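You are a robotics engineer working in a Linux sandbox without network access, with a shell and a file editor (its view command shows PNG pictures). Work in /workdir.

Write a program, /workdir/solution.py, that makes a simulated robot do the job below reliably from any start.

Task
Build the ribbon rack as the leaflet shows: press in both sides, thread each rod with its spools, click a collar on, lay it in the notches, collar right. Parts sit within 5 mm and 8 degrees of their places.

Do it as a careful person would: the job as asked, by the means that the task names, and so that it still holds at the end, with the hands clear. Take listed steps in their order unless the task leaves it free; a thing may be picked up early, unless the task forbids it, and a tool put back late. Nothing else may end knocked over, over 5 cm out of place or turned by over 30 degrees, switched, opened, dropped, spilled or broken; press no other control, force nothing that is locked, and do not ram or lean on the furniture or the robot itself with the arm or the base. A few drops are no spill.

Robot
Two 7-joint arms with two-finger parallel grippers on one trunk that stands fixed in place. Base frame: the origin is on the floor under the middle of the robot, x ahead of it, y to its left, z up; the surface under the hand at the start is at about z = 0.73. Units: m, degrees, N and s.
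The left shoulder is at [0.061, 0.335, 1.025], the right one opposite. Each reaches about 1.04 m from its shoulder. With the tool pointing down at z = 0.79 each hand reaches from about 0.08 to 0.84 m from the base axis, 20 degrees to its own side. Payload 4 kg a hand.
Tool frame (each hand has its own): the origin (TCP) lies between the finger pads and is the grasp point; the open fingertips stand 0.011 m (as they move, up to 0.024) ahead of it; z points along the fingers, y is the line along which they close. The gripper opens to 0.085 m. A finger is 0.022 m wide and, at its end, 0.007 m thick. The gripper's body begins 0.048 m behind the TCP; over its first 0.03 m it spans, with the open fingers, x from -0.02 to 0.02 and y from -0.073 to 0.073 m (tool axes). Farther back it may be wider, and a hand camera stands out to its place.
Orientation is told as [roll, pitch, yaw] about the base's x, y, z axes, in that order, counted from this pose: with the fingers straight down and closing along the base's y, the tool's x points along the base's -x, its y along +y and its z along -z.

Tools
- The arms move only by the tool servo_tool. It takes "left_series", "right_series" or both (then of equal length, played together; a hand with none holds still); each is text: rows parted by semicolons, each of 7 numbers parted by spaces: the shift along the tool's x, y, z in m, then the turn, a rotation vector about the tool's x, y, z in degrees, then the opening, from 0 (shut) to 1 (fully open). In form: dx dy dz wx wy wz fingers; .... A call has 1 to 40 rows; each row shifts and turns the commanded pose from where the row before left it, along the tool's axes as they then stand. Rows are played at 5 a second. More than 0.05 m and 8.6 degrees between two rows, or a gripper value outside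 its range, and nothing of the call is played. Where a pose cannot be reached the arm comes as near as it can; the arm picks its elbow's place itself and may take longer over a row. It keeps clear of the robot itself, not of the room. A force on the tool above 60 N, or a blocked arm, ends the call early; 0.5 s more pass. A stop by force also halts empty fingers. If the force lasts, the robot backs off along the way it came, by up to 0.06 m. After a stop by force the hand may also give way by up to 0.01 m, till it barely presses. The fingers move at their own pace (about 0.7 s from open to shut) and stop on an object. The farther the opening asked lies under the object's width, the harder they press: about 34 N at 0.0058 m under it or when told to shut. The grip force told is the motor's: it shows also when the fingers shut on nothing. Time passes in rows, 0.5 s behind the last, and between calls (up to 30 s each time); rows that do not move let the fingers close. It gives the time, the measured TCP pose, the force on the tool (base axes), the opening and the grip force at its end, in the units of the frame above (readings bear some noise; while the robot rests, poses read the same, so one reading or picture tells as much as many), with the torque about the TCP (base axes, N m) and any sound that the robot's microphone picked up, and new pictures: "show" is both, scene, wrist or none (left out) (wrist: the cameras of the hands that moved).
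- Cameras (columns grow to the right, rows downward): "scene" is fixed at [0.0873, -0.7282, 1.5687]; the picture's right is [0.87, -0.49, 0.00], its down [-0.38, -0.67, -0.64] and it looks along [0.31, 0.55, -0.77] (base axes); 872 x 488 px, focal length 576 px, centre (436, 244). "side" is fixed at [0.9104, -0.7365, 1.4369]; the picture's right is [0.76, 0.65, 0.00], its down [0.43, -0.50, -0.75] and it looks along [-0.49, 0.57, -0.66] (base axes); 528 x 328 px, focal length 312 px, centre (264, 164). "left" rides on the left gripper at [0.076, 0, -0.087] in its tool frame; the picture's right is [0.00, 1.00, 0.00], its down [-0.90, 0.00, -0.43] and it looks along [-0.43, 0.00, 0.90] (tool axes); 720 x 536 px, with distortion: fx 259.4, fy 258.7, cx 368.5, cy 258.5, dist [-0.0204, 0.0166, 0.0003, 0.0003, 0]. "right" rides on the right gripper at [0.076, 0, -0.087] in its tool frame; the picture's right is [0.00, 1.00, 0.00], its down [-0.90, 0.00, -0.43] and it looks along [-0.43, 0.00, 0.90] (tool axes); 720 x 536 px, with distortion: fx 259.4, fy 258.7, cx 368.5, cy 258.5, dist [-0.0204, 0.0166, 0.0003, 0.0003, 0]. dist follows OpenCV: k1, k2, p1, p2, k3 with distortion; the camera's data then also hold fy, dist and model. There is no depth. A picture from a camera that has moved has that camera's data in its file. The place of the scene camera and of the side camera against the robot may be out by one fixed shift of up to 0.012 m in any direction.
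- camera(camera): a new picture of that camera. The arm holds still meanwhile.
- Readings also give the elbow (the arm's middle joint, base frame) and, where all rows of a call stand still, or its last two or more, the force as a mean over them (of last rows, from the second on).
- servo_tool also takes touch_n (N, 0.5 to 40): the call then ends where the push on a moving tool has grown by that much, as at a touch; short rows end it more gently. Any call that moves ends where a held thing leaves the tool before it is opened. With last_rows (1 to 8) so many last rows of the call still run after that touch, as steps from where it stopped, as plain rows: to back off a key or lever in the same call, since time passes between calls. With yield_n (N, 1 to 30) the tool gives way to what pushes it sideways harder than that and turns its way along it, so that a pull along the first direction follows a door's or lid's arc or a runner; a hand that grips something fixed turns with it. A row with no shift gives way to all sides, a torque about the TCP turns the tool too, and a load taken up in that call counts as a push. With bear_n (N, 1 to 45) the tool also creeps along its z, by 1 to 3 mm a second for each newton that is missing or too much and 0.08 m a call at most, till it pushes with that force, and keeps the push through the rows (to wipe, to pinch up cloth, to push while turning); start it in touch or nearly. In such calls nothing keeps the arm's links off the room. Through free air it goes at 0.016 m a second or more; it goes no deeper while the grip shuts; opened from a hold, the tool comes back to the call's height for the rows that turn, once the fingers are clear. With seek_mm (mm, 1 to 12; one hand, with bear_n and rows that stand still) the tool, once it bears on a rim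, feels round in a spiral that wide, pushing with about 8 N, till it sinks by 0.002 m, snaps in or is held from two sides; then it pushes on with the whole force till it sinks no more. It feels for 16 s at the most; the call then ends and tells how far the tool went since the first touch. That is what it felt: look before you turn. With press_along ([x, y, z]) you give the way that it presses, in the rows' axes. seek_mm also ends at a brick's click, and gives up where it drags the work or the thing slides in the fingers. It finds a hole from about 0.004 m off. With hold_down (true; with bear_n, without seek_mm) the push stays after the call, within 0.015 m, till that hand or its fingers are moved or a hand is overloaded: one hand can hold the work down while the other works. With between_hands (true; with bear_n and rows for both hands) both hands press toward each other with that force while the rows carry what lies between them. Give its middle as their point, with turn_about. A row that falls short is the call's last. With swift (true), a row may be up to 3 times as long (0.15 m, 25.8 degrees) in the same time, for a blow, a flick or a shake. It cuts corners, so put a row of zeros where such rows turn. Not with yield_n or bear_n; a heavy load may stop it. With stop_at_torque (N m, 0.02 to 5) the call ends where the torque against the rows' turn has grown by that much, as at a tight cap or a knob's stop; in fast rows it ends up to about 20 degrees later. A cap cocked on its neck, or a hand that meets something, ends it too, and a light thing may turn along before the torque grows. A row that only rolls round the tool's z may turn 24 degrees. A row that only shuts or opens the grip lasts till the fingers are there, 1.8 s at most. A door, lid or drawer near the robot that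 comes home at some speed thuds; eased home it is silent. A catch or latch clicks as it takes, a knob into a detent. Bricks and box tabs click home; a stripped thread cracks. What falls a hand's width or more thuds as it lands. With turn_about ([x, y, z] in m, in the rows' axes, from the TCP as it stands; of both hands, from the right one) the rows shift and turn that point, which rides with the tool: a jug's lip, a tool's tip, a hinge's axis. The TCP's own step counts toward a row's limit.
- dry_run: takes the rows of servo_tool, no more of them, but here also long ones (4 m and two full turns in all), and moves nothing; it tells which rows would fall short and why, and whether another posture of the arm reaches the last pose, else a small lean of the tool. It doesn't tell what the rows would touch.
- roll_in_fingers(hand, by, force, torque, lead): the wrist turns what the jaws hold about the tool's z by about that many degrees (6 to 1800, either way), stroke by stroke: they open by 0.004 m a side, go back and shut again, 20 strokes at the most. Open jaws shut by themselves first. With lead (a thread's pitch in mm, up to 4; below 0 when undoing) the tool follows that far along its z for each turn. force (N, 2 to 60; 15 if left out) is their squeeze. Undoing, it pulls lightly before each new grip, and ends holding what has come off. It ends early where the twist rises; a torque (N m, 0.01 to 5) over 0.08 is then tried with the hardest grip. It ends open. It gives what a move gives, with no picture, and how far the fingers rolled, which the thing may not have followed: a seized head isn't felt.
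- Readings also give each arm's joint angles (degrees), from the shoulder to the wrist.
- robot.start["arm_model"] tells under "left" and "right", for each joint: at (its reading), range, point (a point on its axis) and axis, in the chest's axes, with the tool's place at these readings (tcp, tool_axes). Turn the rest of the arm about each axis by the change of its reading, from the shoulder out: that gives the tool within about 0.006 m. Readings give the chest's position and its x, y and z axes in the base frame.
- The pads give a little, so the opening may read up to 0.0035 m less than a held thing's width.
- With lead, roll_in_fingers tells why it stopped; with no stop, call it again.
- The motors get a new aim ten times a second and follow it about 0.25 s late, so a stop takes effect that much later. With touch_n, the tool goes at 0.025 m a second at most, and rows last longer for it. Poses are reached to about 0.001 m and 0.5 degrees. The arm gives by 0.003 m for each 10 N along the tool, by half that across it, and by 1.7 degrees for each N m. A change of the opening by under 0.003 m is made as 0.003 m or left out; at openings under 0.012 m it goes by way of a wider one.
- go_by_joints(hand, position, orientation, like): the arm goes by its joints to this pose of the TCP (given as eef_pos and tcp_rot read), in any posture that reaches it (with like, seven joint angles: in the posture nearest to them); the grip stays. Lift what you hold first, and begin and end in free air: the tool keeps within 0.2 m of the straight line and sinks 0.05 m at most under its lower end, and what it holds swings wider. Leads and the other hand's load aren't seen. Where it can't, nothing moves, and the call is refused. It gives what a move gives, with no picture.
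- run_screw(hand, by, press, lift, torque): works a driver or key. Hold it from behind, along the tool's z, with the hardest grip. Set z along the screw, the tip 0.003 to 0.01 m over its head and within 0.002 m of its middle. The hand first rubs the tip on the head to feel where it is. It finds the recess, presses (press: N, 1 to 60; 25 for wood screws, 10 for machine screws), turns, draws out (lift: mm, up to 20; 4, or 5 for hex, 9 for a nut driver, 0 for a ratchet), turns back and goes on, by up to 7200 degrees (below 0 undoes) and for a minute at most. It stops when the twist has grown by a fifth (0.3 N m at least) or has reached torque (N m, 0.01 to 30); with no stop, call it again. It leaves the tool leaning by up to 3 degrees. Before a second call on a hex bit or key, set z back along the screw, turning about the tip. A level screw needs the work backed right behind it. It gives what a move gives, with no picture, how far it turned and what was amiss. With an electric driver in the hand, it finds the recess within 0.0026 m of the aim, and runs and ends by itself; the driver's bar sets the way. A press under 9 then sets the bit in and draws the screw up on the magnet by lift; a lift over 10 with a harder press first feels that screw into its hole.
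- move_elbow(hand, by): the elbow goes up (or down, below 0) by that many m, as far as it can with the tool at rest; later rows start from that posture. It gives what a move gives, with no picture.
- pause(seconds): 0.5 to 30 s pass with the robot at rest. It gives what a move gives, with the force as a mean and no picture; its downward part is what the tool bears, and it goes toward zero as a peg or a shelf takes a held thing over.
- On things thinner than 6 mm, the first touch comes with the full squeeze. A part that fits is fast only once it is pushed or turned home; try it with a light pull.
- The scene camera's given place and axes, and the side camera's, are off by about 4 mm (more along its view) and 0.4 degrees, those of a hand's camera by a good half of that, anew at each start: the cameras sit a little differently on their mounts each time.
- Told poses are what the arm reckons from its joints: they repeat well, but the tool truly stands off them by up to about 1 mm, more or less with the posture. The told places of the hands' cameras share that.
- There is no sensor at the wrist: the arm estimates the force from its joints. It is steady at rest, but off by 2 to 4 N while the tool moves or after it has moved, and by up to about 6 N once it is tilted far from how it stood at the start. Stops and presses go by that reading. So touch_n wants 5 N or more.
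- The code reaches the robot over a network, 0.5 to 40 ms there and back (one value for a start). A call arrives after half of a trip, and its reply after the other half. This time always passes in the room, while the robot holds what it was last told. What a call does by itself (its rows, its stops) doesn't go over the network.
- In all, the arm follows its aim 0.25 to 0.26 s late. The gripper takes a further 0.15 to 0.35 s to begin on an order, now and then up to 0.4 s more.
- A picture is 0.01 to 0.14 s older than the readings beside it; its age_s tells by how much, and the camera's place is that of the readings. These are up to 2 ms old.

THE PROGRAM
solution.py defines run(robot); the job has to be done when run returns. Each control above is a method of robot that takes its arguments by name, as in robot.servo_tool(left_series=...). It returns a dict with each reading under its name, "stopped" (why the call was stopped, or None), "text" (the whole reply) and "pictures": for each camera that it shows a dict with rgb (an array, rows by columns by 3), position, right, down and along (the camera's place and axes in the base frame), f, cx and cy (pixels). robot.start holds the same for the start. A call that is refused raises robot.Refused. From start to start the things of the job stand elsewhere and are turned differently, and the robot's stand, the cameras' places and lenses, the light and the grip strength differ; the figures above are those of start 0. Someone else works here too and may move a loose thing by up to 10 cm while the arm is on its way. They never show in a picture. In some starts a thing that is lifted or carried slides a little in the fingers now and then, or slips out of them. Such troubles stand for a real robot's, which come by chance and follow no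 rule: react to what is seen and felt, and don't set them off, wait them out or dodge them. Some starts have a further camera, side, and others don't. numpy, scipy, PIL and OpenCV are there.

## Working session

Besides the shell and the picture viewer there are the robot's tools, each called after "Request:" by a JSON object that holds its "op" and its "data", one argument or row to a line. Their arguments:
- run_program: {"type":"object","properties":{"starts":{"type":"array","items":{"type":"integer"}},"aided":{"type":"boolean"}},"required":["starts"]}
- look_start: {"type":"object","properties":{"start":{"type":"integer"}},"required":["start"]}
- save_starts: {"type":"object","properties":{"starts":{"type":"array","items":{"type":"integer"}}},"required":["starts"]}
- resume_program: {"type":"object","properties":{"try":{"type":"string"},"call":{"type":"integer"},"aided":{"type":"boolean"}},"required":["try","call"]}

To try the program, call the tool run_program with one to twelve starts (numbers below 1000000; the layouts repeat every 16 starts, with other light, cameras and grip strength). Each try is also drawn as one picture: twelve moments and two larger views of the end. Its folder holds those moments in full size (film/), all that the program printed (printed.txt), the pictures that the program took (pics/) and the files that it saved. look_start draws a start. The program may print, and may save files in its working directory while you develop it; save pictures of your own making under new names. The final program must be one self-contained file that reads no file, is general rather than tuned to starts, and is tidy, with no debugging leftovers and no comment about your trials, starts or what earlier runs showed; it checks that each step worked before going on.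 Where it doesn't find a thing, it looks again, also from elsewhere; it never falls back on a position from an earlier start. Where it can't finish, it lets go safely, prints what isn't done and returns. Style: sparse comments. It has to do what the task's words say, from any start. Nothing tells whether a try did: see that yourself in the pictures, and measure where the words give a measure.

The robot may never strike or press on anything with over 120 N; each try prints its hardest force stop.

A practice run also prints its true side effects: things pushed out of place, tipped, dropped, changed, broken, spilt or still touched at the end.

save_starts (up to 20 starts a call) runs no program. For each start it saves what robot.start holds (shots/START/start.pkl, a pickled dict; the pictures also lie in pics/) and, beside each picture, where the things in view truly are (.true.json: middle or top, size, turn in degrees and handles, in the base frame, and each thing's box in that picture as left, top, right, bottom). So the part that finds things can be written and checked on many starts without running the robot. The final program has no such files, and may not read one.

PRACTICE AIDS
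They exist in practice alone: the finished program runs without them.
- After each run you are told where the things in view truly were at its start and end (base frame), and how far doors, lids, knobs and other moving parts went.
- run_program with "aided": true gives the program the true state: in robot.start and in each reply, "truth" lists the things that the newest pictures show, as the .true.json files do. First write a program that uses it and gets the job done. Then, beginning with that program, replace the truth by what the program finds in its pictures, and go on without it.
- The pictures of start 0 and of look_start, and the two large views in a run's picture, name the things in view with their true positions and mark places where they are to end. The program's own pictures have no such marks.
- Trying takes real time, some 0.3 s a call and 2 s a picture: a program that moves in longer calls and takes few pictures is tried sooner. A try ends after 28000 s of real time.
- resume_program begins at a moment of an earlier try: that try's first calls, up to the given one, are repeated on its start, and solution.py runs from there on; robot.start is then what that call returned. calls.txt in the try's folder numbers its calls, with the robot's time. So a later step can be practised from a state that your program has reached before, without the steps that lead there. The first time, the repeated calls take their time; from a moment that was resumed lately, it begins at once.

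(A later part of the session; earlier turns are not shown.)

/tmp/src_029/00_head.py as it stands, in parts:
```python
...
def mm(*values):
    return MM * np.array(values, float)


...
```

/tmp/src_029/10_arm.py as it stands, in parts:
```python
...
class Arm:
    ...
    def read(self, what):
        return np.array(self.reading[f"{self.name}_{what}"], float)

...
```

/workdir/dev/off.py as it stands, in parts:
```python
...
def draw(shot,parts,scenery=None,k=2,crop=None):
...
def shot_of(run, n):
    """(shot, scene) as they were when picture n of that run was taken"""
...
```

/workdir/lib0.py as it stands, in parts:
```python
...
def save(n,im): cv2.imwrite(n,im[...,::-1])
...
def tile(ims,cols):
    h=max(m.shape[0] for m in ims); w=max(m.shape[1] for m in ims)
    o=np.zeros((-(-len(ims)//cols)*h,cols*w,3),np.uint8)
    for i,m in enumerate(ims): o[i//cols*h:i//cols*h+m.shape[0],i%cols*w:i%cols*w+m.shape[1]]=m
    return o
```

```bash
cd /workdir; cat src/40_scene.py src/50_plan.py; cat dev/debug.py
```

```text
# ---------------------------------------------------------------- what lies where

HUES = {"blue": (0.37, 0.54, 1), "gold": (1, 0.88, 0.45), "green": (0.55, 1, 0.87), "pink": (1, 0.71, 0.92),
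        "red": (1, 0.38, 0.45), "white": (0.83, 0.89, 1)}

# In the kit's frame, whose origin is under the middle of the base.
MAT = mm(-210, -500, 0), mm(260, 500, 170)
TABLE = box((-200, 900), (-1200, 1200), (-60, 0))
BRINKS = [box((-400, -185), (-900, 900), (-100, 0)), box((-400, 400), (455, 900), (-100, 0)),
          box((-400, 400), (-900, -455), (-100, 0))]
CLUTTER = [box((-200, 300), (485, 900), (0, 50)), box((320, 900), (-300, 900), (0, 260))]


def name_colour(rgb):
    """From a colour given relative to the mat's."""
    name = min(HUES, key=lambda hue: norm(rgb / rgb.max() - HUES[hue]))
    if name == "white" and rgb.max() < 1:
        return "black" if rgb.max() < 0.75 else None
    return name if norm(rgb / rgb.max() - HUES[name]) < 0.22 else None


def is_at(rod, pose, within):
    return bool(rod.pose) and norm(rod.pose.p - pose.p) < within and angle(rod.pose.axis, pose.axis) < 5


class Scene:
    def __init__(self):
        self.kit = self.leaflet = None
        self.base, self.blocks, self.rails = Base(), [], []
        self.sides, self.rods = [Side() for _ in range(2)], [Rod() for _ in range(3)]
        self.rings = [Collar() for _ in range(3)]
        self.rows = []

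    @property
    def holders(self):
        return self.blocks + self.rails

    @property
    def movable(self):
        return [self.base] + self.sides + self.rods + self.rings

    @property
    def parts(self):
        return self.holders + [part for part in self.movable if part.pose]

    @property
    def missing(self):
        return [part for part in self.movable if not part.pose]

    def solids(self, *but):
        return [solid for part in self.parts if part not in but for solid in part.solids]

    def obstacles(self, *but):
        return self.solids(*but) + self.leaflet.solids + [solid.at(self.kit) for solid in CLUTTER]

    def surroundings(self, *but):
        return self.obstacles(*but) + [TABLE.at(self.kit)]

    def block_of(self, rod):
        return next((block for block in self.blocks if is_at(rod, block.seat, 9 * MM)), None)

    def free_holders(self, part):
        """The blocks or rails in which the part could stand."""
        others = self.solids(part, *self.holders)
        return [holder for holder in {Rod: self.blocks, Side: self.rails}.get(type(part), [])
                if clearance([holder.seat.advanced(0.02)], part.beads, others)[0] > 2 * MM]

    def is_on_base(self, part):
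        return self.base.solids[0].distance(part.centre * [1, 1, 0] + self.base.centre * UP) < 10 * MM

    def is_pinned(self, part):
        return clearance([part.pose.shifted(8 * MM * UP)], part.beads, self.solids(part))[0] < -2 * MM

    def is_laid(self, rod):
        return rod.fastened and bool(self.base.pose) and is_at(rod, self.base.notches(rod.row), 5 * MM)

    def anchor(self, shots):
        """Finds the base, and by it the mat with its blocks and leaflet."""
        score, pose = Chart(shots, (0.25, -0.45), (0.95, 0.35)).candidates(self.base, 0.738, 0, 1)[0]
        if score < 0.42:
            raise Trouble("the base is not in sight")
        self.base.pose = pose
        adjust([Guess(self.base, 5, (0.2, 0.2, 2))], shots, [], 6 * MM)
        self.lay_out()

    def lay_out(self):
        ahead = unit(self.base.pose.R[:, 0] * [1, 1, 0])
        self.kit = Pose(self.base.pose.p - Base.HEIGHT * MM * UP, swing(AHEAD, ahead))
        self.blocks = [Block(self.kit @ Pose(mm(x, 135, Block.HEIGHT))) for x in (-106, -6, 94)]
        self.rails = [Rails(self.kit @ Pose(mm(3.75, y, Rails.HEIGHT))) for y in (-125, -175)]
        self.leaflet = Leaflet(self.kit @ Pose(mm(155, 0, 0), about(LEFT, -60) @ about(UP, -90)))

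    def guess(self, part, shots):
        """How far a part at rest may move in a fit; one picture tells little of heights and tilts."""
        rise = 2 if len(shots) > 1 else 0.5
        if len(shots) == 1 and (isinstance(part, Block) or isinstance(part, Rod) and self.block_of(part)):
            return Guess(part, 1.2, (0.05, 0.05, 1))
        askew = isinstance(part, Ring) and 4 < angle(part.pose.axis, UP) % 90 < 86
        askew |= isinstance(part, Side) and angle(part.pose.axis, UP) > 2
        if askew or isinstance(part, Rod):
            return Guess(part, (3, 3, 2 * rise), 4 * rise)
        return Guess(part, (3, 3, 0.3 if isinstance(part, Block) else rise), (0.05, 0.05, 2))

    def calibrate(self, shots, arms, slide=0.0):
        """Fits the cameras' mounts and all that is found to one another."""
        guesses = [self.guess(part, shots) for part in self.parts]
        for shot in map(copy.copy, shots):
            shot.mount = HERE
            guesses.append(Guess(Pads(shot.tool), 0.2, 2, shots=[shot]))
        adjust(guesses, shots, self.parts, slide, (4, 3, 2, 1.5), arms + shots)

    def register(self, shot):
        """Trims the shot's mount to the known parts, if it shows enough of them."""
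        fixed = [Guess(part, 0.01, 0.01) for part in self.parts]
        support, count = adjust(fixed, [shot], self.parts, 0, (4, 3, 2), [shot])
        if support @ count < 0.5 * count.sum() + 20:
            shot.mount = HERE

    def balanced(self, shot):
        """The picture's colours relative to the mat's."""
        if shot.balanced is None:
            patches = grid(np.arange(-180, 150, 10), np.r_[-420:-200:10, 100:420:10], [0]).reshape(-1, 3)
            colours, seen = shot.colours(self.kit @ (patches * MM))
            shot.balanced = shot.image / (np.median(colours[seen], axis=0) if seen.sum() > 20 else np.float32(150))
        return shot.balanced

    def colour_at(self, pose, patch, shots):
        """The colour of a patch, given as points and normals in that frame."""
        points, normals, colours = pose @ patch[0], patch[1] @ pose.R.T, []
        for shot in shots:
            seen = shot.sees(points, self.solids()) & (angle(shot.pose.p - points, normals) < 68)
            colours += list(sample(self.balanced(shot), shot.project(points))[seen])
        return name_colour(np.median(colours, axis=0)) if len(colours) > 3 else None

    def read_leaflet(self, shot):
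        """The rows' colours, back row first and each from flange to collar."""
        page = self.leaflet.pose
        slides = grid(np.arange(-12, 13), np.arange(-12, 13), [0]).reshape(-1, 3) * MM @ page.R.T
        score, slide = best_shift(self.leaflet, [shot], [], slides)
        cell = grid([-1.5, 0, 1.5], [-5, 0, 5], [0]).reshape(-1, 3) * MM
        rows = [[self.colour_at(page.shifted(slide), (cell + mm(x, y, 0), UP), [shot]) for x in Leaflet.CELLS]
                for y in Leaflet.ROWS]
        if score < 0.3 or any(colour not in HUES for row in rows for colour in row):
            raise Trouble("the leaflet cannot be read")
        self.rows = [row + [Collar.colour] for row in rows]
        self.rings += [Spool(colour) for row in rows for colour in row]

    def fit(self, part, shots, slide=0.0):
        """Refines the part's pose if the pictures bear it out. Returns how well they do; None if it is out of view."""
        before, guess = part.pose, self.guess(part, shots)
        support, count = (a[0] for a in adjust([guess], shots, self.parts, slide))
        if support < part.sure or count < 25:
            part.pose = before
        return support if count >= 25 else None

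    def shows_colours(self, part, shots):
        if isinstance(part, Ring):
            return self.colour_at(part.pose, part.skin(), shots) == part.colour
        return self.miscoloured(part, shots) < 2

    def miscoloured(self, part, shots):
        """How many of the spools on a rod show a colour that is not theirs."""
        spools = enumerate(part.rings[:4]) if isinstance(part, Rod) else []
        return sum(self.colour_at(part.ring_pose(i, spool), spool.girth(), shots) not in (spool.colour, None)
                   for i, spool in spools)

    def overlaps(self, part, pose, depth=5 * MM):
        solids = self.solids(part, *self.holders) + self.leaflet.solids + [TABLE.at(self.kit.advanced(-3 * MM))]
        return clearance([pose], part.beads, solids)[0] < -depth

    def review(self, shots):
        """Forgets the places of the parts that the pictures show to be gone."""
        for shot in shots:
            self.register(shot)
        for part in self.movable:
            support = self.fit(part, shots, 4 * MM) if part.pose else None
            if isinstance(part, Rod) and part.pose and part.rings and not part.fastened:
                self.recount(part, shots)
                support = self.fit(part, shots)
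            if support is not None and support < part.sure:
                part.lose()

    def recount(self, rod, shots):
        """Takes from the top of a rod's list the rings that are not on it."""
        while rod.rings:
            ring = rod.rings[-1]
            there = self.fit(rod, shots) or 0
            rod.rings.pop()
            if there + 0.04 > (self.fit(rod, shots) or 0) and there >= rod.sure:
                return rod.rings.append(ring)
            self.rings.append(ring)

    def search(self, shots):
        """Looks for the missing parts all over the mat."""
        corners = self.kit @ grid(*np.transpose(MAT)).reshape(-1, 3)
        chart = Chart(shots, corners.min(0), corners.max(0))
        self.search_rests(chart, (Base, Side, Spool))
        self.search_rests(chart, [Side], 0, Base.HEIGHT * MM)
        self.search_sides(shots)
        self.search_bare_rods(shots)
        self.search_loaded_rods(shots)
        for attitude, floor in ((0, 0), (1, 0), (2, 0), (0, Base.HEIGHT), (2, Base.HEIGHT), (1, Base.HEIGHT)):
            self.search_rests(chart, (Spool, Collar), attitude, floor * MM)
        for ring in self.rings:
            if not ring.pose:
                self.search_by_colour(ring, [ring.colour], shots)

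    def search_rests(self, chart, kinds, attitude=0, floor=0.0):
        for kind in kinds:
            wanted = [part for part in self.missing if type(part) is kind]
            if not wanted:
                continue
            places = chart.candidates(wanted[0], self.kit.p[2] + floor, attitude, 22 if issubclass(kind, Ring) else 4)
            for (score, pose), part in itertools.product(places, wanted):
                if score > 0.25 and not part.pose:
                    part.pose = pose
                    if not self.shows_colours(part, chart.shots) or self.overlaps(part, pose):
                        part.pose = None
                    elif (self.fit(part, chart.shots, 3 * MM) or 0) < part.sure:
                        part.pose = None

    def likeness(self, shot, colour):
        """How much each pixel looks like bare wood, a collar, or ribbon of that colour."""
        rgb = np.maximum(self.balanced(shot), 0.05)
        brightness = rgb.max(2)
        hue = rgb / brightness[..., None]
        if colour == "wood":
            red, green, blue = np.log(rgb).transpose(2, 0, 1)
            warm, ruddy = red - blue, red - green
            margins = ((warm + 0.22 * np.clip(red, -0.2, 0.7) - 0.09) / 0.07, (0.12 + 0.3 * warm - ruddy) / 0.05,
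                       (ruddy + 0.07) / 0.04)
        elif colour == "black":
            margins = (0.72 - brightness) / 0.15, (hue[..., 2] - 0.8) / 0.1, (hue.min(2) - 0.55) / 0.1
        else:
            off = {name: norm(hue - HUES[name]) for name in HUES}
            margins = ((0.3 - off[colour]) / 0.1, off[colour] == np.min(list(off.values()), axis=0),
                       (brightness - (1.1 if colour == "white" else 0.25)) / 0.1)
        return np.float32(np.prod(np.clip(margins, 0, 1), axis=0))

    def cloud(self, shots, colours, sights):
        """Points that show these colours in the pictures that have them in sight, and belong to no known part."""
        points = self.kit @ grid(*(np.arange(a + 3 * MM, b, 4 * MM) for a, b in zip(*MAT))).reshape(-1, 3)
        hits, views = np.zeros((2, len(points)))
        for shot, sight in zip(shots, sights):
            likeness = np.max([self.likeness(shot, colour) for colour in colours], axis=0)
            hit, seen = shot.read(np.dstack([likeness, sight]), points)
            hits, views = hits + seen * hit[:, 0], views + seen
            points, hits, views = (a[views - hits < 1.5] for a in (points, hits, views))
        points = points[(views > 1 + ("wood" in colours)) & (hits > 0.78 * views)]
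        for solid in self.surroundings():
            points = points[solid.distance(points) > 2 * MM]
        return points[self.leaflet.solids[0].distance(points) > 12 * MM]

    def silhouette(self, part, shots):
        """For a wooden part, leaving out of account the wood that is known."""
        wood = [solid for other in self.holders + self.sides + self.rods for solid in other.solids]
        wood += self.base.solids[len(Base.BOARD):]
        return Silhouette(part, shots, self.likeness, [shot.sight(self.parts, wood) for shot in shots])

    def slim_things(self, shot):
        """The picture's sight, without the broad stretches of wood."""
        wood = self.likeness(shot, "wood") > 0.1
        broad = cv2.dilate(np.float32(cv2.blur(np.float32(wood), (71, 71)) > 0.72), np.ones((51, 51)))
        return shot.sight(self.parts) * (1 - broad * wood)

    def search_sides(self, shots):
        """Finds sides however they lie or lean."""
        for side in self.sides:
            if not side.pose:
                silhouette = self.silhouette(side, shots)
                cloud = self.cloud(shots, ["wood"], silhouette.sights)
                poses = silhouette.scatter(cloud[norm(cloud - self.kit.p) < 0.36], self.surroundings())
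                poses = silhouette.fits(poses)[:3]
                flips = [Pose(Side.CENTRE) @ spun(axis, 180) @ Pose(-Side.CENTRE) for axis in np.eye(3)]
                poses += [pose @ flip for pose in poses for flip in flips]
                self.settle(side, silhouette.fits(poses)[:5], shots)

    def search_bare_rods(self, shots):
        wanted = [rod for rod in self.rods if not rod.pose and not rod.rings]
        if not wanted:
            return
        poses = [block.seat for block in self.blocks]
        for middle, axis in stretches(self.cloud(shots, ["wood"], map(self.slim_things, shots)), 16):
            poses += [Pose(middle, swing(UP, way * axis)) @ Pose(-Rod.CENTRE) for way in (1, -1)]
        for _ in range(len(wanted) + 1):
            poses = self.silhouette(wanted[0], shots).fits(poses)
            if any(self.settle(wanted[0], [pose], shots) for pose in poses[:10]):
                wanted.pop(0)
            if not wanted:
                return

    def search_loaded_rods(self, shots):
        for rod in self.rods:
            if rod.pose or not rod.rings:
                continue
            usual = [block.seat for block in self.blocks]
            usual += [self.base.notches(row) for row in range(3) if self.base.pose]
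< truncated lines 300-418 >
...ape(-1, 4).min(1)
        over_table = clearance(poses[::4], beads, [TABLE.at(scene.kit)]) > 0.5 * MM
        costs[able] += np.where(over_table & (room > 0.5 * MM), 2.5 * (1 - room / (14 * MM)) ** 3, np.inf)
    for failed in arm.shunned:
        costs += [0.7 * (norm(tool.twist_to(failed) * [1, 1, 1, 0.1, 0.1, 0.1]) < 0.05) for tool in tools]
    return costs


def plan_release(scene, arm, part, start, hold, width, goals):
    """The best (cost, tool pose, goal's index) to let go of the part at one of the goals, given as (cost, pose)."""
    best, obstacles = (np.inf, None, None), scene.obstacles(part)
    for index, (cost, goal) in enumerate(goals):
        if cost < best[0]:
            tools = [pose @ hold.inv for pose in rolled(part, goal)]
            costs = cost + rate(scene, arm, tools, [slack_gap(part, width)], obstacles, 0.05) + arm.effort(start, tools)
            if costs.min() < best[0]:
                best = costs.min(), tools[costs.argmin()], index
    return best


def deepest(tools, grip, floor, part):
    """The tool poses drawn back as far as the hand needs to clear the floor and the rest of the part."""
    beads = hand_beads(round(grip.width / MM))
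    poses = [tool.advanced(-depth) for tool in tools for depth in grip.depths]
    fits = clearance(poses, beads[beads[:, 2] > 12 * MM], floor, 3 * MM).reshape(len(tools), -1) > 1.5 * MM
    fits &= clearance(poses[:len(grip.depths)], hand_beads(round((grip.width + 2 * PLAY) / MM)), part.solids) > 2 * MM
    return [tool.advanced(-grip.depths[fit.argmax()]) for tool, fit in zip(tools, fits) if fit.any()]


def plan_grasp(scene, arm, part, goals):
    """The best grasp from which the part can be brought to a goal."""
    ways = [part.pose]
    if isinstance(part, Ring):
        ways = [way for way in (part.pose, part.pose @ spun(AHEAD, 180)) if way.axis[2] > -0.5]
    best, obstacles = NO_PLAN, scene.obstacles(part)
    floor = [TABLE.at(scene.kit)] + (scene.base.solids[:1] if isinstance(part, Ring) else obstacles)
    for grip, way in itertools.product(sorted(grips(part), key=lambda grip: grip.cost), ways):
        tools = [pose @ grip.tool for pose in rolled(part, way)] if grip.cost < best.cost else []
        steepest = 0.6 if grip.cost < 3 else 0.72
        tools = [tool for tool in tools if abs(tool.R[2, 1]) < steepest and tool.axis[2] < -0.02]
        tools = tools and deepest(tools, grip, floor, part)
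        for cost, opening in ((grip.cost, grip.width + 4 * PLAY), (grip.cost + 0.4, grip.width + 2 * PLAY)):
            if not tools:
                break
            opening = min(opening, FULL_GAP)
            shallow = np.maximum(norm(np.array([tool.p for tool in tools]) - way @ grip.tool.p) - 16 * MM, 0)
            costs = cost + 80 * shallow + rate(scene, arm, tools, [opening, grip.width], obstacles, 0.06)
            if costs.min() < best.cost:
                tool = tools[costs.argmin()]
                further, _, chosen = plan_release(scene, arm, part, tool, tool.inv @ way, grip.width, goals)
                if costs.min() + further < best.cost:
                    best = Plan(costs.min() + further, arm, part, tool, grip.width, opening, goals[chosen][1])
    return best


def slides(scene, part):
    """The shifts that the part has room for along its floor; a rod only lengthwise, since it would roll."""
    ways = circle(1, 0, 8)[0] @ scene.kit.R.T
    if isinstance(part, Rod):
        ways = np.outer([1, -1], unit(part.pose.axis * [1, 1, 0]))
    obstacles = scene.obstacles(part) + [solid.at(scene.kit) for solid in BRINKS]
    for way in ways:
        shifts = np.outer(np.arange(0, 0.125, 0.005), way)
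        room = clearance([part.pose.shifted(shift) for shift in shifts], part.beads, obstacles)
        free = shifts[np.minimum.accumulate(room) > min(room[0], 0) - 1.5 * MM]
        yield from free[3:][::-5]


def plan_push(scene, arm, part, slide):
    """The best (cost, tool pose) from which the shut fingers can push the part along."""
    tips = hand_beads(0)[hand_beads(0)[:, 2] > 8 * MM]
    top = np.max((part.pose @ part.beads[:, :3])[:, 2] + part.beads[:, 3])
    tools = []
    for azimuth, tilt, roll in itertools.product(range(0, 360, 30), (0, 15, 30), (0, 90, 180, 270)):
        tool = Pose([*part.centre[:2], top - 6 * MM], leaning(azimuth, tilt) @ about(UP, roll))
        tool = tool.advanced(-fingertip(0) - 4 * MM * tilt / 30)
        nearing = [tool.shifted(-back * unit(slide)) for back in np.arange(0.13, 0, -2 * MM)]
        tools.append(nearing[np.argmax(clearance(nearing, tips, part.solids, 2 * MM) < 2 * MM) - 1])
    costs = sum(rate(scene, arm, [tool.shifted(share * slide) for tool in tools], [0], scene.obstacles(part), 0.05)
                for share in (0, 0.5, 1))
    return costs.min(), tools[costs.argmin()]


def free_spots(scene, part, count):
    """Goals with much room round them: on the mat or, for a side, on the base."""
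    rest, yaws = part.rests[0]
    floors = [(scene.kit, np.arange(-140, 130, 15), np.arange(-430, 390, 15))]
    if isinstance(part, Side):
        floors.append((scene.base.pose, np.arange(-15, 31, 15), np.arange(-45, 46, 15)))
    poses, room = [], []
    for floor, xs, ys in floors:
        obstacles = scene.obstacles(part) + [solid.at(scene.kit) for solid in BRINKS]
        obstacles = [solid for solid in obstacles if floor is scene.kit or solid.distance(floor @ mm(0, 0, -5)) > 0]
        here = [floor @ Pose(mm(x, y, 0), about(UP, yaw)) @ rest for x in xs for y in ys for yaw in yaws]
        poses, room = poses + here, np.r_[room, clearance(here, part.beads, obstacles, 0.05)]
    centres, axes = np.array([pose @ part.CENTRE for pose in poses]), np.array([pose.axis for pose in poses])
    costs = 10 * (0.05 - room) + 2 * np.maximum(1 - room / 0.012, 0) + 100 * (room < 2 * MM)
    ranks, spots = costs + 0.2 * norm(centres - scene.kit.p), []
    for _ in range(count):
        best = ranks.argmin()
        spots.append((costs[best], poses[best]))
        ranks += 3 * np.maximum(1 - norm(centres - centres[best]) / 0.06, 0) * (angle(axes, axes[best]) < 80)
    return spots


def way_out(arm, obstacles, rise):
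    """The lift, straight or a little aslant, that leaves most room for the hand and its load."""
    slants = np.vstack([np.zeros(3), circle(8 * MM, 0, 8)[0]])
    poses = [arm.pose.shifted(slant * min(1, lift / 0.016) + lift * UP)
             for slant in slants for lift in mm(8, 16, 25, 35, 50)]
    room = clearance(poses, arm.beads(), obstacles, 3 * MM).reshape(len(slants), -1)
    socketed = clearance([arm.pose], arm.beads(), obstacles)[0] < -4 * MM
    slant = slants[0 if socketed else np.argmax(room.min(1) + room.mean(1) - 0.15 * norm(slants))]
    return [arm.pose.shifted(slant + lift * UP) for lift in (0.016, rise)]


def route(arm, goal, bulge, beads, obstacles):
    """The way to the goal, as low as the things in between allow: straight, or bulging as the joints would go.
    Midway the tool comes upright if that spares the arm."""
    start, margin = arm.pose, 18 * MM
    turning = np.abs(arm.postures([goal])[0] - arm.joints)[4:].max()
    count = 3 + int(max(norm(goal.p - start.p) / 0.025, turning / 8))
    path = [Pose(p + bulge * (pose.p - p) * [1, 1, 0], pose.R)
            for p, pose in zip(np.linspace(start.p, goal.p, count), arm.sweep(goal, count))]
    arch = np.sin(np.linspace(0, np.pi, count))
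    righting = [np.r_[0, 0, 0, share * turn_of(swing(pose.axis, -UP))] for pose, share in zip(path, arch)]
    paths = [[pose.nudged(upright * twist) for pose, twist in zip(path, righting)] for upright in (0, 0.5, 1)]
    path = min(paths, key=lambda path: max(arm.strain(path).max(), 0.9))
    lifts = np.arange(0, 0.32, 0.015)
    lifted = [arm.drawn_in(pose.shifted(lift * UP)) for pose in path for lift in lifts]
    blocked = clearance(lifted, beads, obstacles, margin).reshape(count, -1) < margin
    heights = np.array([pose.p[2] for pose in path]) + (blocked * (lifts + 0.015)).max(1)
    heights = ndimage.maximum_filter1d(heights, 3) if blocked.any() else heights
    heights = np.minimum(np.maximum.accumulate(heights), np.maximum.accumulate(heights[::-1])[::-1])
    return [arm.drawn_in(pose.shifted((height - pose.p[2]) * UP)) for pose, height in zip(path, heights)] + [goal]


def viewpoint(arm, eye, target, obstacles):
    """A tool pose that brings the camera to the eye, or near it, looking at the target."""
    options = []
    for pull, aim, roll in itertools.product((0, 0.04, 0.08, 0.14), (-0.18, 0, -0.36), range(0, 360, 15)):
        at = eye + pull * unit((arm.shoulder - eye) * [1, 1, 0])
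        R = swing(-UP, target - at) @ about(UP, roll) @ TOOL_DOWN @ swing(vec(aim, 0, 1), UP)
        cost = 8 * pull + abs(aim + 0.18) + 0.1 * norm(turn_of(R @ arm.pose.R.T)) + 0.1 * norm(turn_of(R @ TOOL_DOWN))
        options.append((cost, Pose(at - R @ CAMERA_ON_TOOL, R)))
    costs, tools = zip(*options)
    strain = arm.strain(tools)
    tight = clearance(tools, hand_beads(85), obstacles) < 0.025
    return tools[np.argmin(costs + strain ** 2 + 10 * (strain > 0.85) + 100 * tight)]


# ---- development logging
import pickle, time, traceback, copy
np.set_printoptions(precision=1, suppress=True, linewidth=200)
_LOG = open("log.txt", "w")
_B = [None]
_N = [0]
def _now():
    return max(a.reading["time_s"] for a in _B[0].arms.values()) if _B[0] else 0
def LOG(*a):
    print("%6.1f" % _now(), *a, file=_LOG, flush=True)
def _kit(p):
    return (_B[0].scene.kit.local(p) * 1e3) if _B[0].scene.kit else p * 1e3
def _att(t):
    back = -t.axis
    return "az%d tilt%d cam%+.1f" % (np.degrees(np.arctan2(back[1], back[0])) % 360, angle(back, UP), t.R[2, 0])
def _wrap(cls, name):
    def deco(f):
        old = getattr(cls, name)
        setattr(cls, name, lambda self, *a, **k: f(old, self, *a, **k))
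    return deco
@_wrap(Hands, "__init__")
def _(old, self, robot):
    old(self, robot); _B[0] = self
    pickle.dump({k: (v if k != "pictures" else {n: {a: b for a, b in p.items() if a != "rgb"} for n, p in v.items()}) for k, v in robot.start.items()}, open("start.pkl", "wb"))
@_wrap(Hands, "shoot")
def _(old, self, arm):
    p = self.robot.camera(camera=arm.name)["pictures"][arm.name]
    s = Shot(p, arm); s.n = _N[0]; _N[0] += 1; arm.bias += arm.pose.twist_to(s.tool)
    pickle.dump(dict(hand=arm.name, pic=p, read={k: v for k, v in arm.reading.items() if k not in ("pictures", "truth")},
                     state=pickle.dumps(_plain((self.scene, arm.held, arm.hold, arm.mount, arm.width)))), open("s%03d.pkl" % s.n, "wb"))
    LOG("  shot", s.n, arm.name, "bias", arm.bias[:3] * 1e3, "j", arm.joints.round())
    return s
def _plain(x, memo=None):
    memo = {} if memo is None else memo
    if isinstance(x, (list, tuple)): return [_plain(v, memo) for v in x]
    if isinstance(x, dict): return {k: _plain(v, memo) for k, v in x.items()}
    if isinstance(x, (Part, Pose, Scene)):
        if id(x) not in memo:
            memo[id(x)] = d = {"__class__": type(x).__name__}
            d.update({k: _plain(v, memo) for k, v in vars(x).items()})
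        return memo[id(x)]
    return x
@_wrap(Arm, "note")
def _(old, self, r):
    out = old(self, r)
    h = [t for t in r["text"].splitlines() if t.startswith("heard")]
    _LAST.append("%s F%s g%.1f" % (_kit(self.pose.p), self.force, self.gap * 1e3))
    if out or h or _VERBOSE[0]: LOG("    ", self.name, _kit(self.pose.p), "F", self.force, "gap %.1f" % (self.gap * 1e3), out or "", *h)
    return out
_VERBOSE = [0]
_REV = [0]
@_wrap(Scene, "review")
def _(old, self, shots):
    k = len(_ADJ); known = [p for p in self.movable if p.pose]; old(self, shots); LOG("  review", *_ADJ[k:], "lost", *[p for p in known if not p.pose])
@_wrap(Arm, "swing_to")
def _(old, self, t):
    LOG("  SWING", self.name, self.joints.round(), self.postures([t])[0].round()); r = old(self, t)
    if r: LOG("  swing:", r[:400])
    return r
@_wrap(Arm, "reaches")
def _(old, self, path):
    robot = self.robot
    class P:
        def dry_run(_, **k):
            r = robot.dry_run(**k)
            if "would fall short" in r["text"]: LOG("  dry:", r["text"][:600].replace("\n", " | "), "of", len(list(k.values())[0].split(";")))
            return r
    self.robot = P()
    try: return old(self, path)
    finally: self.robot = robot
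@_wrap(Scene, "fit")
def _(old, self, part, shots, *a, **k):
    p0 = part.centre; r = old(self, part, shots, *a, **k)
    if len(shots) < 2 or _REV[0]: LOG("  fit", part, _ADJ[-1], "moved", (part.centre - p0) * 1e3, "tilt %.1f" % angle(part.pose.axis, UP))
    return r
@_wrap(Hands, "measure")
def _(old, self, arm, target):
    h0 = arm.hold
    try: return old(self, arm, target)
    finally:
        if arm.held:
            c = h0.local(PADS.p); d = h0.twist_to(arm.hold)
            LOG("  measure", _att(arm.pose), "hold", (arm.hold @ c - PADS.p) * 1e3, np.degrees(d[3:]), "gap %.1f" % (arm.gap * 1e3), "supports", *_ADJ[-7:])
_ADJ = []
_adjust = adjust
def adjust(*a, **k):
    r = _adjust(*a, **k); _ADJ.append("%d/%d" % (r[0][0] * 100, r[1][0])); return r
@_wrap(Hands, "take")
def _(old, self, p):
    if p.arm: LOG("  TAKE", p.part, _kit(p.part.centre), "%.2f" % p.cost, p.arm.name, _att(p.tool), "in part", p.part.pose.local(p.tool.p) * 1e3, "open %d" % (p.opening * 1e3))
    try: return old(self, p)
    except Trouble:
        if p.arm: LOG("  take failed:", _LAST[-6:])
        raise
_LAST = []
@_wrap(Scene, "search")
def _(old, self, shots):
    before = self.missing; old(self, shots)
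    if len(before) < 10: LOG("  search", *["%s %s" % (p, p.pose and (_kit(p.centre), p.pose.axis.round(2))) for p in before])
    else: LOG("  search missing", *self.missing, "| rods", *[(_kit(p.pose.p), _kit(p.tip)) for p in self.rods if p.pose])
for _name in ("lower", "press"):
    @_wrap(Hands, _name)
    def _(old, self, arm, *a, _name=_name, **k):
        _VERBOSE[0] = 1
        try: r = old(self, arm, *a, **k)
        finally: _VERBOSE[0] = 0
        LOG("  " + _name, r); return r
for _name in [n for n, f in vars(Builder).items() if callable(f) and n not in ("__init__", "step", "left_to_do", "work", "backlog")] + ["put_away"]:
    @_wrap(Builder, _name)
    def _(old, self, *a, _name=_name, **k):
        LOG(_name.upper(), *[x if not isinstance(x, list) else len(x) for x in a])
        try: return old(self, *a, **k)
        except (Trouble, self.robot.Refused) as e: LOG("TROUBLE", _name, e); _TR.append("%d:%s" % (_now(), e)); raise
_TR = []
@_wrap(Builder, "step")
def _(old, self):
    try: return old(self)
    except Trouble: raise
    except Exception as e: LOG("BUG", traceback.format_exc()); _TR.append("BUG %r" % e); raise
_run = run
def run(robot):
    try: _run(robot)
    except Exception: LOG(traceback.format_exc()); print(traceback.format_exc()[-400:])
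    print("OK" if _B[0].checked else "FAIL", _TR)
    LOG("END", [str(p) for p in _B[0].scene.missing], "cpu %.0f" % time.process_time())
```

```bash
cd /workdir; ls runs | tail -12; R=$(ls -d runs/029_start80*); echo $R; ls $R; grep -n "" $R/calls.txt | awk -F: '{print}' | sed -n '1,3p'; awk '{print}' $R/log.txt | cut -c1-200 | grep -n -E "^ *(6[5-9][0-9]|7[0-9][0-9])" | head -120
```

```text
026_start4
026_start9
027_start9
028_start4
029_start80
029_start81
029_start83
029_start86
029_start87
029_start90
029_start92
029_start95
runs/029_start80
calls.txt
film
film.png
log.txt
pics
printed.txt
s000.pkl
s001.pkl
s002.pkl
s003.pkl
s004.pkl
s005.pkl
s006.pkl
s007.pkl
s008.pkl
s009.pkl
s010.pkl
s011.pkl
s012.pkl
s013.pkl
s014.pkl
s015.pkl
s016.pkl
s017.pkl
s018.pkl
s019.pkl
s020.pkl
s021.pkl
s022.pkl
s023.pkl
s024.pkl
s025.pkl
s026.pkl
s027.pkl
s028.pkl
s029.pkl
s030.pkl
s031.pkl
s032.pkl
s033.pkl
s034.pkl
s035.pkl
s036.pkl
s037.pkl
s038.pkl
s039.pkl
s040.pkl
s041.pkl
s042.pkl
s043.pkl
s044.pkl
s045.pkl
s046.pkl
s047.pkl
s048.pkl
s049.pkl
s050.pkl
s051.pkl
s052.pkl
s053.pkl
s054.pkl
s055.pkl
s056.pkl
s057.pkl
s058.pkl
s059.pkl
s060.pkl
s061.pkl
s062.pkl
s063.pkl
s064.pkl
s065.pkl
s066.pkl
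s067.pkl
s068.pkl
s069.pkl
s070.pkl
s071.pkl
s072.pkl
s073.pkl
s074.pkl
s075.pkl
s076.pkl
s077.pkl
s078.pkl
s079.pkl
s080.pkl
s081.pkl
s082.pkl
s083.pkl
s084.pkl
s085.pkl
s086.pkl
s087.pkl
s088.pkl
s089.pkl
s090.pkl
s091.pkl
s092.pkl
s093.pkl
s094.pkl
s095.pkl
s096.pkl
s097.pkl
s098.pkl
s099.pkl
s100.pkl
s101.pkl
s102.pkl
s103.pkl
s104.pkl
s105.pkl
s106.pkl
s107.pkl
s108.pkl
s109.pkl
s110.pkl
s111.pkl
s112.pkl
s113.pkl
s114.pkl
s115.pkl
s116.pkl
s117.pkl
s118.pkl
s119.pkl
s120.pkl
s121.pkl
s122.pkl
s123.pkl
s124.pkl
s125.pkl
s126.pkl
s127.pkl
s128.pkl
s129.pkl
s130.pkl
s131.pkl
s132.pkl
s133.pkl
s134.pkl
s135.pkl
s136.pkl
s137.pkl
s138.pkl
s139.pkl
s140.pkl
s141.pkl
s142.pkl
s143.pkl
s144.pkl
s145.pkl
s146.pkl
s147.pkl
s148.pkl
s149.pkl
s150.pkl
s151.pkl
s152.pkl
s153.pkl
s154.pkl
s155.pkl
s156.pkl
s157.pkl
s158.pkl
s159.pkl
s160.pkl
s161.pkl
s162.pkl
s163.pkl
s164.pkl
s165.pkl
s166.pkl
s167.pkl
s168.pkl
s169.pkl
s170.pkl
s171.pkl
s172.pkl
s173.pkl
s174.pkl
s175.pkl
s176.pkl
s177.pkl
s178.pkl
s179.pkl
s180.pkl
s181.pkl
s182.pkl
s183.pkl
s184.pkl
s185.pkl
s186.pkl
s187.pkl
s188.pkl
s189.pkl
s190.pkl
s191.pkl
s192.pkl
s193.pkl
s194.pkl
s195.pkl
s196.pkl
s197.pkl
s198.pkl
s199.pkl
s200.pkl
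s201.pkl
s202.pkl
s203.pkl
s204.pkl
s205.pkl
s206.pkl
s207.pkl
s208.pkl
solution.py
start.pkl
1:1 0.2 s dry_run
2:2 5.9 s servo_tool
3:3 6.0 s dry_run
254: 650.4   shot 62 right bias [ 0.  -0.  -0.5] j [ 42.  24.   4. 101.  -5.  41.  22.]
255: 650.4   fit rod 93/47 moved [ 1.   3.6 -1. ] tilt 0.0
256: 650.4   measure az199 tilt14 cam+0.3 hold [-1.8  0.   2.2] [ 0.  -1.7  0. ] gap 29.5 supports 94/57 94/57 79/63 90/57 84/55 67/38 93/47
257: 651.9   shot 63 right bias [ 0.  -0.  -0.6] j [ 42.  24.   4. 102.  -6.  38.  22.]
258: 651.9   fit rod 95/46 moved [-0.   0.  -0.5] tilt 0.0
259: 651.9   measure az200 tilt17 cam+0.3 hold [ 0. -0.  0.] [ 0.  -0.3  0. ] gap 29.5 supports 95/57 95/57 81/63 94/57 85/55 81/38 95/46
260: 654.3      right [ -7.2 137.8 180.8] F [-0.9 -1.5 -1.2] gap 29.5 
261: 656.5      right [ -8.6 137.2 170.6] F [-0.4 -1.  -2. ] gap 29.5 
262: 658.6      right [ -8.9 137.2 148.7] F [0.7 0.4 1.2] gap 29.5 
263: 658.6   lower None
264: 661.7   shot 64 right bias [ 0.3  0.1 -0.8] j [40. 29.  4. 94. -5. 40. 20.]
265: 661.7   fit rod 67/234 moved [ 0.  -0.5 -0.2] tilt 0.0
266: 661.7 CLICK_COLLAR rod
267: 668.3      right [ -4.6 137.5 155.7] F [-0.2  0.8 -0.4] gap 14.4 
268: 669.5      right [ -4.1 137.8 154.2] F [-1.3  1.   1.5] gap 14.4 
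269: 670.6      right [ -3.9 138.1 154.1] F [-2.1 -0.5  5. ] gap 14.4 
270: 671.7      right [ -3.7 138.  154.1] F [-2.1 -0.1  7.9] gap 14.4 
271: 672.9      right [ -3.9 138.6 154.2] F [-1.4 -0.9 10.7] gap 14.4 
272: 674.0      right [ -3.8 138.5 153. ] F [-1.  -0.1 13.9] gap 14.4  heard: snap
273: 675.1      right [ -4.1 137.8 153.1] F [-0.8  0.9  5.5] gap 14.4 
274: 676.3      right [ -4.2 137.7 153.2] F [-0.8  1.4  2.2] gap 14.4 
275: 676.3   press True
276: 677.8 LAY rod
277: 677.8   TAKE rod [ -5.  138.2  74.8] 3.59 left az96 tilt69 cam-0.9 in part [-1.2 11.2 74.1] open 66
278: 689.4   shot 65 left bias [-1.1 -0.8 -0.2] j [  9.  55. -21. 109. -87.  52. -19.]
279: 689.4   fit rod 64/248 moved [-1.9 -0.9 -0.5] tilt 0.0
280: 700.2      left [ -8.5 125.8 143.8] F [-0.9  1.8  0.7] gap 38.9 stopped in row 10 (left hand): the held thing left the tool; the commanded pose is now the measured one heard: pop
281: 700.2 TROUBLE lay the rod slipped out of the fingers
282: 700.2 LOOK_AGAIN
283: 707.7   shot 66 left bias [-1.3 -0.4 -0.4] j [-23.  26. -41.  96.  44.  64. 128.]
284: 717.7   shot 67 left bias [-1.5 -0.5 -0.3] j [ -38.   29.   25.   86.  -11.   66. -117.]
285: 720.1   shot 68 left bias [-1.3 -0.3 -0.2] j [ -21.   36.   17.   74.  -38.   78. -115.]
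286: 725.8   shot 69 left bias [-1.3 -0.2 -0.1] j [-12.  48. -16.  47.  -7.  88.  34.]
287: 733.2   shot 70 right bias [ 0.1 -0.3 -0.5] j [-11.  31.   3.  76.  -2.  78. -73.]
288: 736.2   shot 71 right bias [ 0.4 -0.3 -0.5] j [ -59.   10.  -26.  116.   28.   55. -159.]
289: 740.9   shot 72 right bias [ 0.4 -0.1 -0.2] j [  20.   22.  -47.  105.  -50.   56. -133.]
290: 751.4   shot 73 right bias [ 1.   0.  -0.3] j [ 22.  41.  16.  60.  32.  88. 124.]
291: 751.4   review 73/44 0/0 90/44 83/44 0/0 0/0 86/44 88/44 72/1784 67/1441 67/680 90/436 87/447 83/319 84/391 82/174 lost
292: 751.4   search rod (array([ -5.1, 136.2,  75.9]), array([-0., -0.,  1.]))
293: 751.4 LAY rod
294: 751.4   TAKE rod [ -5.1 136.2  75.9] 3.79 right az170 tilt60 cam-0.9 in part [-13.6   2.9  78. ] open 66
295: 769.2   shot 74 right bias [ 0.5 -0.3 -0.3] j [ 60.  44.  -5. 115. -95.  60. -25.]
296: 769.2   fit rod 62/266 moved [-0.1  0.7 -1.2] tilt 0.5
297: 786.6      right [-10.4  50.7 169.6] F [-0.1  2.  -1.7] gap 49.7  heard: thud
298: 793.1   shot 75 right bias [ 0.6 -0.4 -0.5] j [ 22.  37.  25. 139. 130.  56. 138.]
299: 793.1   fit base 80/128 moved [-0.4 -0.  -0.9] tilt 0.0
300: 793.1   measure az221 tilt50 cam+0.4 hold [1.9 0.8 0.3] [  0.1 -16.9  -0.1] gap 49.7 supports 17/240 22/252 15/260 18/238 20/256 18/230 80/128
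301: 798.6   shot 76 right bias [ 0.6 -0.4 -0.6] j [  6.  43.  22. 128. 103.  68. 151.]
302: 798.6   fit base 80/106 moved [ 0.2  0.  -0.3] tilt 0.0
303: 798.6   measure az241 tilt56 cam+0.6 hold [ 0.2 -0.2 -1.2] [ 0.2 -1.7 -0.1] gap 49.7 supports 20/216 21/199 20/209 20/238 12/246 14/182 80/106
```

```bash
cd /workdir; R=runs/029_start80; awk '$2>675 && $2<712' $R/calls.txt; ls $R/film; cat dev/bench.py | head -80; cat dev/off.py | head -60
```

```text
375 675.1 s servo_tool
376 676.3 s servo_tool
377 677.8 s servo_tool
378 680.4 s dry_run
379 684.7 s servo_tool
380 684.8 s dry_run
381 689.4 s servo_tool
382 689.4 s camera
383 691.4 s servo_tool
384 693.8 s servo_tool
385 695.5 s servo_tool
386 697.7 s servo_tool
387 697.8 s dry_run
388 700.2 s servo_tool
389 700.3 s dry_run
390 707.7 s servo_tool
391 707.7 s camera
392 707.9 s dry_run
00_0s.png
01_58s.png
02_120s.png
03_189s.png
04_260s.png
05_409s.png
06_571s.png
07_835s.png
08_988s.png
09_1226s.png
10_1445s.png
11_1746s.png
exec(open('/workdir/dev/off.py').read())
import os
def fresh(run, ns=range(10)):
    run = sorted(glob.glob('/workdir/runs/%s' % run))[-1]
    st = pickle.load(open(run + '/start.pkl', 'rb'))
    class R: start = st
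    A = {h: Arm(R, h) for h in ('left', 'right')}; S = []
    for n in ns:
        s = pickle.load(open(run + '/s%03d.pkl' % n, 'rb')); a = A[s['hand']]; a.reading = s['read']; S.append(Shot(s['pic'], a))
    return A, S
def front(name):
    """the survey up to the rod search"""
    if name.isdigit(): A, S, T, b = survey(int(name))
    else: A, S = fresh(name)
    arms = list(A.values()); f = '/tmp/F_%s.pkl' % name
    if os.path.exists(f):
        W, m = pickle.load(open(f, 'rb'))
        for a, x in zip(arms, m): a.mount = x
        return A, S, W
    W = Scene(); calibrate_on_pads(A['right'], S[:1]); W.anchor(S[:1])
    for a in arms: calibrate_on_pads(a, [s for s in S if s.arm is a])
    W.fit(W.base, S, 5 * MM); W.calibrate(S, arms); W.lay_out()
    W.rings += [Spool(c) for c in list(HUES) * 2]
    corners = W.kit @ grid(*np.transpose(MAT)).reshape(-1, 3)
    W.search_rests(Chart(S, corners.min(0), corners.max(0)), (Base, Side, Spool), 0)
    pickle.dump((W, [a.mount for a in arms]), open(f, 'wb'))
    return A, S, W
NAMES = [str(i) for i in range(16)] + ['012_start%d' % i for i in (0, 1, 4, 5, 7, 20)]
import sys,glob,time,pickle; sys.path.insert(0,'/workdir')
from lib0 import tile,save
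for _f in sorted(glob.glob('/workdir/src/*.py')): exec(compile(open(_f).read(),_f,'exec'))
np.set_printoptions(precision=2,suppress=True,linewidth=170)
SURV=sorted(glob.glob('/workdir/runs/00[89]_start*/survey.pkl'),key=lambda f:int(f.split('start')[1].split('/')[0])%16)
def survey(i):
    D=pickle.load(open(SURV[i],'rb'))
    class R: start=dict(D['start'],pictures={})
    from lib0 import load
    n=int(SURV[i].split('start')[1].split('/')[0]); R.start['pictures']=load(n)['pictures']
    A={h:Arm(R,h) for h in('left','right')}; S=[]
    for s in D['shots']:
        A[s['hand']].reading=s['read']; S.append(Shot(s['pic'],A[s['hand']]))
    b=np.array([t for t in D['truth'] if 'side' in t['name']][0]['centre'])+[-.004,.125,0]; b[2]=.757
    return A,S,D['truth'],b
def draw(shot,parts,scenery=None,k=2,crop=None):
    im=cv2.resize(np.clip(shot.image,0,255).astype(np.uint8),None,fx=k,fy=k,interpolation=cv2.INTER_CUBIC)
    for p in parts:
        P,uv,n=shot.trace(p,[s for q in (scenery or parts) if q is not p for s in q.solids])
        for u in uv: cv2.circle(im,tuple(np.round((u+.5)*k-.5).astype(int)),0 if k<2 else 1,(0,255,255),-1)
    if crop is not None:
        c,r=crop; u=((shot.project(np.array(c))+.5)*k).astype(int); im=cv2.copyMakeBorder(im,2000,2000,2000,2000,0); u=np.clip(u,-1000,2500)+2000
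        im=im[u[1]-r:u[1]+r,u[0]-r:u[0]+r]
    return im
def _rebuild(x, memo):
    if isinstance(x, list): return [_rebuild(v, memo) for v in x]
    if isinstance(x, dict) and "__class__" in x:
        if id(x) not in memo:
            memo[id(x)] = o = object.__new__(globals()[x["__class__"]])
            o.__dict__.update({k: _rebuild(v, memo) for k, v in x.items() if k != "__class__"})
        return memo[id(x)]
    if isinstance(x, dict): return {k: _rebuild(v, memo) for k, v in x.items()}
    return x
_ARMS = {}
def shot_of(run, n):
    """(shot, scene) as they were when picture n of that run was taken"""
    run = sorted(glob.glob('/workdir/runs/%s' % run))[-1]
    if run not in _ARMS:
        st = pickle.load(open(run + '/start.pkl', 'rb'))
        class R: start = st
        _ARMS[run] = {h: Arm(R, h) for h in ('left', 'right')}
    s = pickle.load(open(run + '/s%03d.pkl' % n, 'rb')); a = _ARMS[run][s['hand']]; a.reading = s['read']
    W, a.held, a.hold, a.mount, a.width = _rebuild(pickle.loads(s['state']), {})
    W.__dict__.setdefault("rails", [Rails(W.kit @ Pose(mm(3.75, y, 9))) for y in (-125, -175)] if W.kit else [])
    shot = Shot(s['pic'], a); a.bias = np.zeros(6); a.bias = a.pose.twist_to(shot.tool)
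    return shot, W
def show(run, ns, name='v/x.png', k=2, r=None, cols=2, raw=False, gain=1.0):
    ims = []
    for n in ns:
        s, W = shot_of(run, n); s.image = s.image * gain
        if s.arm.held: s.arm.held.pose = s.tool @ s.arm.hold
        crop = (s.tool.advanced(0.02).p, r) if r else None
        if raw: ims.append(draw(s, [], k=k, crop=crop))
        ims.append(draw(s, W.parts, k=k, crop=crop))
    save('/workdir/' + name, tile(ims, cols))
```

```bash
cd /workdir; sed -n 296,330p src/40_scene.py; sed -n 1,100p src/50_plan.py; grep -h "pop" runs/*/log.txt | cut -c1-200
```

```text
            if rod.pose or not rod.rings:
                continue
            usual = [block.seat for block in self.blocks]
            usual += [self.base.notches(row) for row in range(3) if self.base.pose]
            if not self.settle(rod, usual, shots):
                self.search_by_colour(rod, {ring.colour for ring in rod.rings} - {"white", "black"} or {"white"}, shots)

    def search_by_colour(self, part, colours, shots):
        """Finds a ring or a loaded rod wherever and however it lies."""
        silhouette = Silhouette(part, shots, self.likeness, [shot.sight(self.parts) for shot in shots])
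        poses = silhouette.scatter(self.cloud(shots, colours, silhouette.sights), self.surroundings())
        poses = silhouette.fits(poses, 0.4 if isinstance(part, Rod) else 0.55)
        self.settle(part, [pose for pose in poses if not self.overlaps(part, pose, 10 * MM)][:6], shots)

    def settle(self, part, poses, shots):
        """Gives the part the best pose near one of these, if the pictures bear one out."""
        fits = [(part.sure, None)]
        for pose, reach in itertools.product(poses, (0, 22) if isinstance(part, Rod) else [0]):
            part.pose = pose
            adjust([Guess(part, 4, 4)], shots, self.parts, 0, (5, 3))
            slides = np.arange(-reach, reach + 1)[:, None] * MM * part.pose.axis
            part.pose = part.pose.shifted(best_shift(part, shots, self.parts, slides)[1])
            support = self.fit(part, shots) or 0
            if support >= part.sure and not self.overlaps(part, part.pose) and self.shows_colours(part, shots):
                fits.append((support, part.pose))
        part.pose = max(fits, key=lambda fit: fit[0])[1]
        return part.pose


# ---------------------------------------------------------------- choosing grasps and ways

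Grip = collections.namedtuple("Grip", "cost tool width depths")
Plan = collections.namedtuple("Plan", "cost arm part tool width opening goal direct", defaults=[False])
NO_PLAN = Plan(np.inf, None, None, None, 0, 0, None)
PLAY = 4 * MM
PADS = Pose(mm(0, 0, 12))


def cheapest(plans):
    return min([NO_PLAN, *plans], key=lambda plan: plan.cost)


def slack_gap(part, width):
    """The opening at which the fingers let go."""
    return width + (5 * MM if isinstance(part, Rod) and part.fastened else 2 * PLAY)


def face_grips():
    return [Grip(tilt / 30 + reverse, Pose(mm(22, 0, 70), leaning(180, tilt, not reverse)), 10 * MM, mm(6))
            for tilt in (0, 8, 16, 24) for reverse in (False, True)]


def edge_grips():
    """For a fallen side: across its high step, to stand it up; from top to bottom or by a tab, just to move it."""
    holds = [(abs(tilt - 45) / 50, Side.HIGH_STEP, z, tilt, 0, 61)
             for tilt, z in ((45, 87), (45, 90), (30, 86), (30, 89), (60, 90), (60, 93), (72, 94))]
    holds += [(0.3, -18, 45.5, 90, 90, 71), (1, -89, 37.5, 90, 90, 55), (3, 49.75, -3.5, 90, 0, 49.5)]
    depths = mm(*range(12, 24))
    return [Grip(cost, Pose(mm(x, 0, z), leaning(face, tilt, on_top) @ about(UP, roll)), width * MM, depths)
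            for cost, x, z, tilt, roll, width in holds for face in (90, 270) for on_top in (False, True)]


def grips(part):
    """Ways to hold the part: the tool in its frame, and how far its axis may lie ahead of the TCP."""
    def grip(cost, height, tilt, camera_on_top, width, *depths):
        return Grip(cost, Pose(mm(0, 0, height), leaning(180, tilt, camera_on_top)), width * MM, mm(*depths))

    if isinstance(part, Side):
        return face_grips() if part.upright else edge_grips()
    if isinstance(part, Spool):
        return [grip(abs(tilt - 38) / 40, 7, tilt, True, 50, *range(4, 15)) for tilt in (38, 30, 46, 58, 70)]
    if isinstance(part, Collar):
        return [grip(abs(tilt - 15) / 40, 6, tilt, True, 30, *range(6, 19)) for tilt in (15, 5, 25, 35, 50, 65)]
    if part.fastened:
        usual = [grip(abs(tilt - 60) / 30 + on_top / 2 + (depth - 12) / 10, 70, tilt, on_top, 50, depth, 16)
                 for tilt in (60, 70, 80, 88) for on_top in (False, True) for depth in (12, 16)]
        holds = [(3, height, tilt, 50) for height in (40, 54, 70, 86, 100) for tilt in (55, 72, 90, 108, 125)]
        holds += [(5, 126, tilt, 30) for tilt in (35, 43, 50, 70)]
        holds += [(5, 14, tilt, 34) for tilt in (110, 130, 140, 150)]
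        return usual + [grip(cost, height, tilt, on_top, width, 16, 18, 20) for cost, height, tilt, width in holds
                        for on_top in (False, True) if angle(part.pose.axis, UP) > 10]
    shaft = itertools.product((42, 52, 64, 76, 88, 102, 116, 132), (40, 55, 70, 82, 100))
    flange = itertools.product([22], (55, 70, 85, 100, 115))
    return [grip(abs(height - 70) / 100 + abs(tilt - 55) / 100 + on_top * 0.3, height, tilt, on_top,
                 2 * Rod.radius_at(height), 8, 12, 15, 17, 19, 20, 21, 21.7)
            for height, tilt in [*shaft, *flange, (4, 96), (6, 110), (8, 125)] for on_top in (False, True)]


def rolled(part, pose):
    """The poses that look the same as this one for the part."""
    if isinstance(part, Side):
        return [pose]
    level = np.degrees(np.arctan2(pose.R[2, 1], pose.R[2, 0])) if abs(pose.axis[2]) < 0.98 else 0
    return [pose @ spun(UP, level + roll) for roll in range(0, 360, 6 if isinstance(part, Rod) else 10)]


def centred(part, hold, grasp):
    """The part's pose in the tool frame once the fingers have squared it and drawn the grasp point to their middle."""
    if isinstance(part, Side):
        across = np.abs(hold.R[1]).argmax()
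        pivot = hold.local(PADS.p)
        pivot[across] = grasp[across]
        pivot, spin = hold @ pivot, swing(hold.R[:, across], LEFT * np.sign(hold.R[1, across]))
    else:
        pivot, spin = hold @ (hold.local(PADS.p) * UP), swing(hold.axis, hold.axis * [1, 0, 1])
    return Pose(pivot * [1, 0, 1] + spin @ (hold.p - pivot), spin @ hold.R)


def way_in(tool):
    """The most upward direction along which the open fingers pass what lies between them."""
    return unit(UP - tool.R[2, 1] * tool.R[:, 1])


def rate(scene, arm, tools, gaps, obstacles, rise):
    """The cost of working at each tool pose, coming from above; endless where it cannot be done."""
    strain = np.maximum(arm.strain(tools), arm.strain([tool.shifted(rise * UP) for tool in tools]) - 0.15)
    slopes = np.array([tool.R[2] for tool in tools])
    costs = np.where((strain < 0.9) & (slopes[:, 2] < -0.02), strain ** 2 + 0.6 * np.abs(slopes[:, 1]), np.inf)
    able = np.flatnonzero(np.isfinite(costs))
    if len(able):
        beads = np.vstack([hand_beads(round(gap / MM)) for gap in gaps])
        poses = [tools[i].shifted(rise * by) for i in able for by in (0 * UP, 0.3 * UP, UP, 0.6 * way_in(tools[i]))]
        room = clearance(poses, beads, obstacles, 14 * MM).reshape(-1, 4).min(1)
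        over_table = clearance(poses[::4], beads, [TABLE.at(scene.kit)]) > 0.5 * MM
        costs[able] += np.where(over_table & (room > 0.5 * MM), 2.5 * (1 - room / (14 * MM)) ** 3, np.inf)
    for failed in arm.shunned:
        costs += [0.7 * (norm(tool.twist_to(failed) * [1, 1, 1, 0.1, 0.1, 0.1]) < 0.05) for tool in tools]
 700.2      left [ -8.5 125.8 143.8] F [-0.9  1.8  0.7] gap 38.9 stopped in row 10 (left hand): the held thing left the tool; the commanded pose is now the measured one heard: pop
```

```bash
cd /workdir; export OMP_NUM_THREADS=1 OPENBLAS_NUM_THREADS=1; cat > /tmp/a.py <<'E'
exec(open('/workdir/dev/off.py').read())
ims=[]
for n in (65,66,68,69,72,73):
    s,W=shot_of('029_start80',n)
    c=W.kit@mm(-6,135,80)
    ims.append(draw(s,[],k=2,crop=(c,260)))
save('/workdir/v/x.png',tile(ims,3))
E
python3 /tmp/a.py; ls runs/029_start80/pics | sed -n 1,10p
```

```text
000_left.json
000_left.png
000_right.json
000_right.png
000_scene.json
000_scene.png
000_side.json
000_side.png
008_right.json
008_right.png
```

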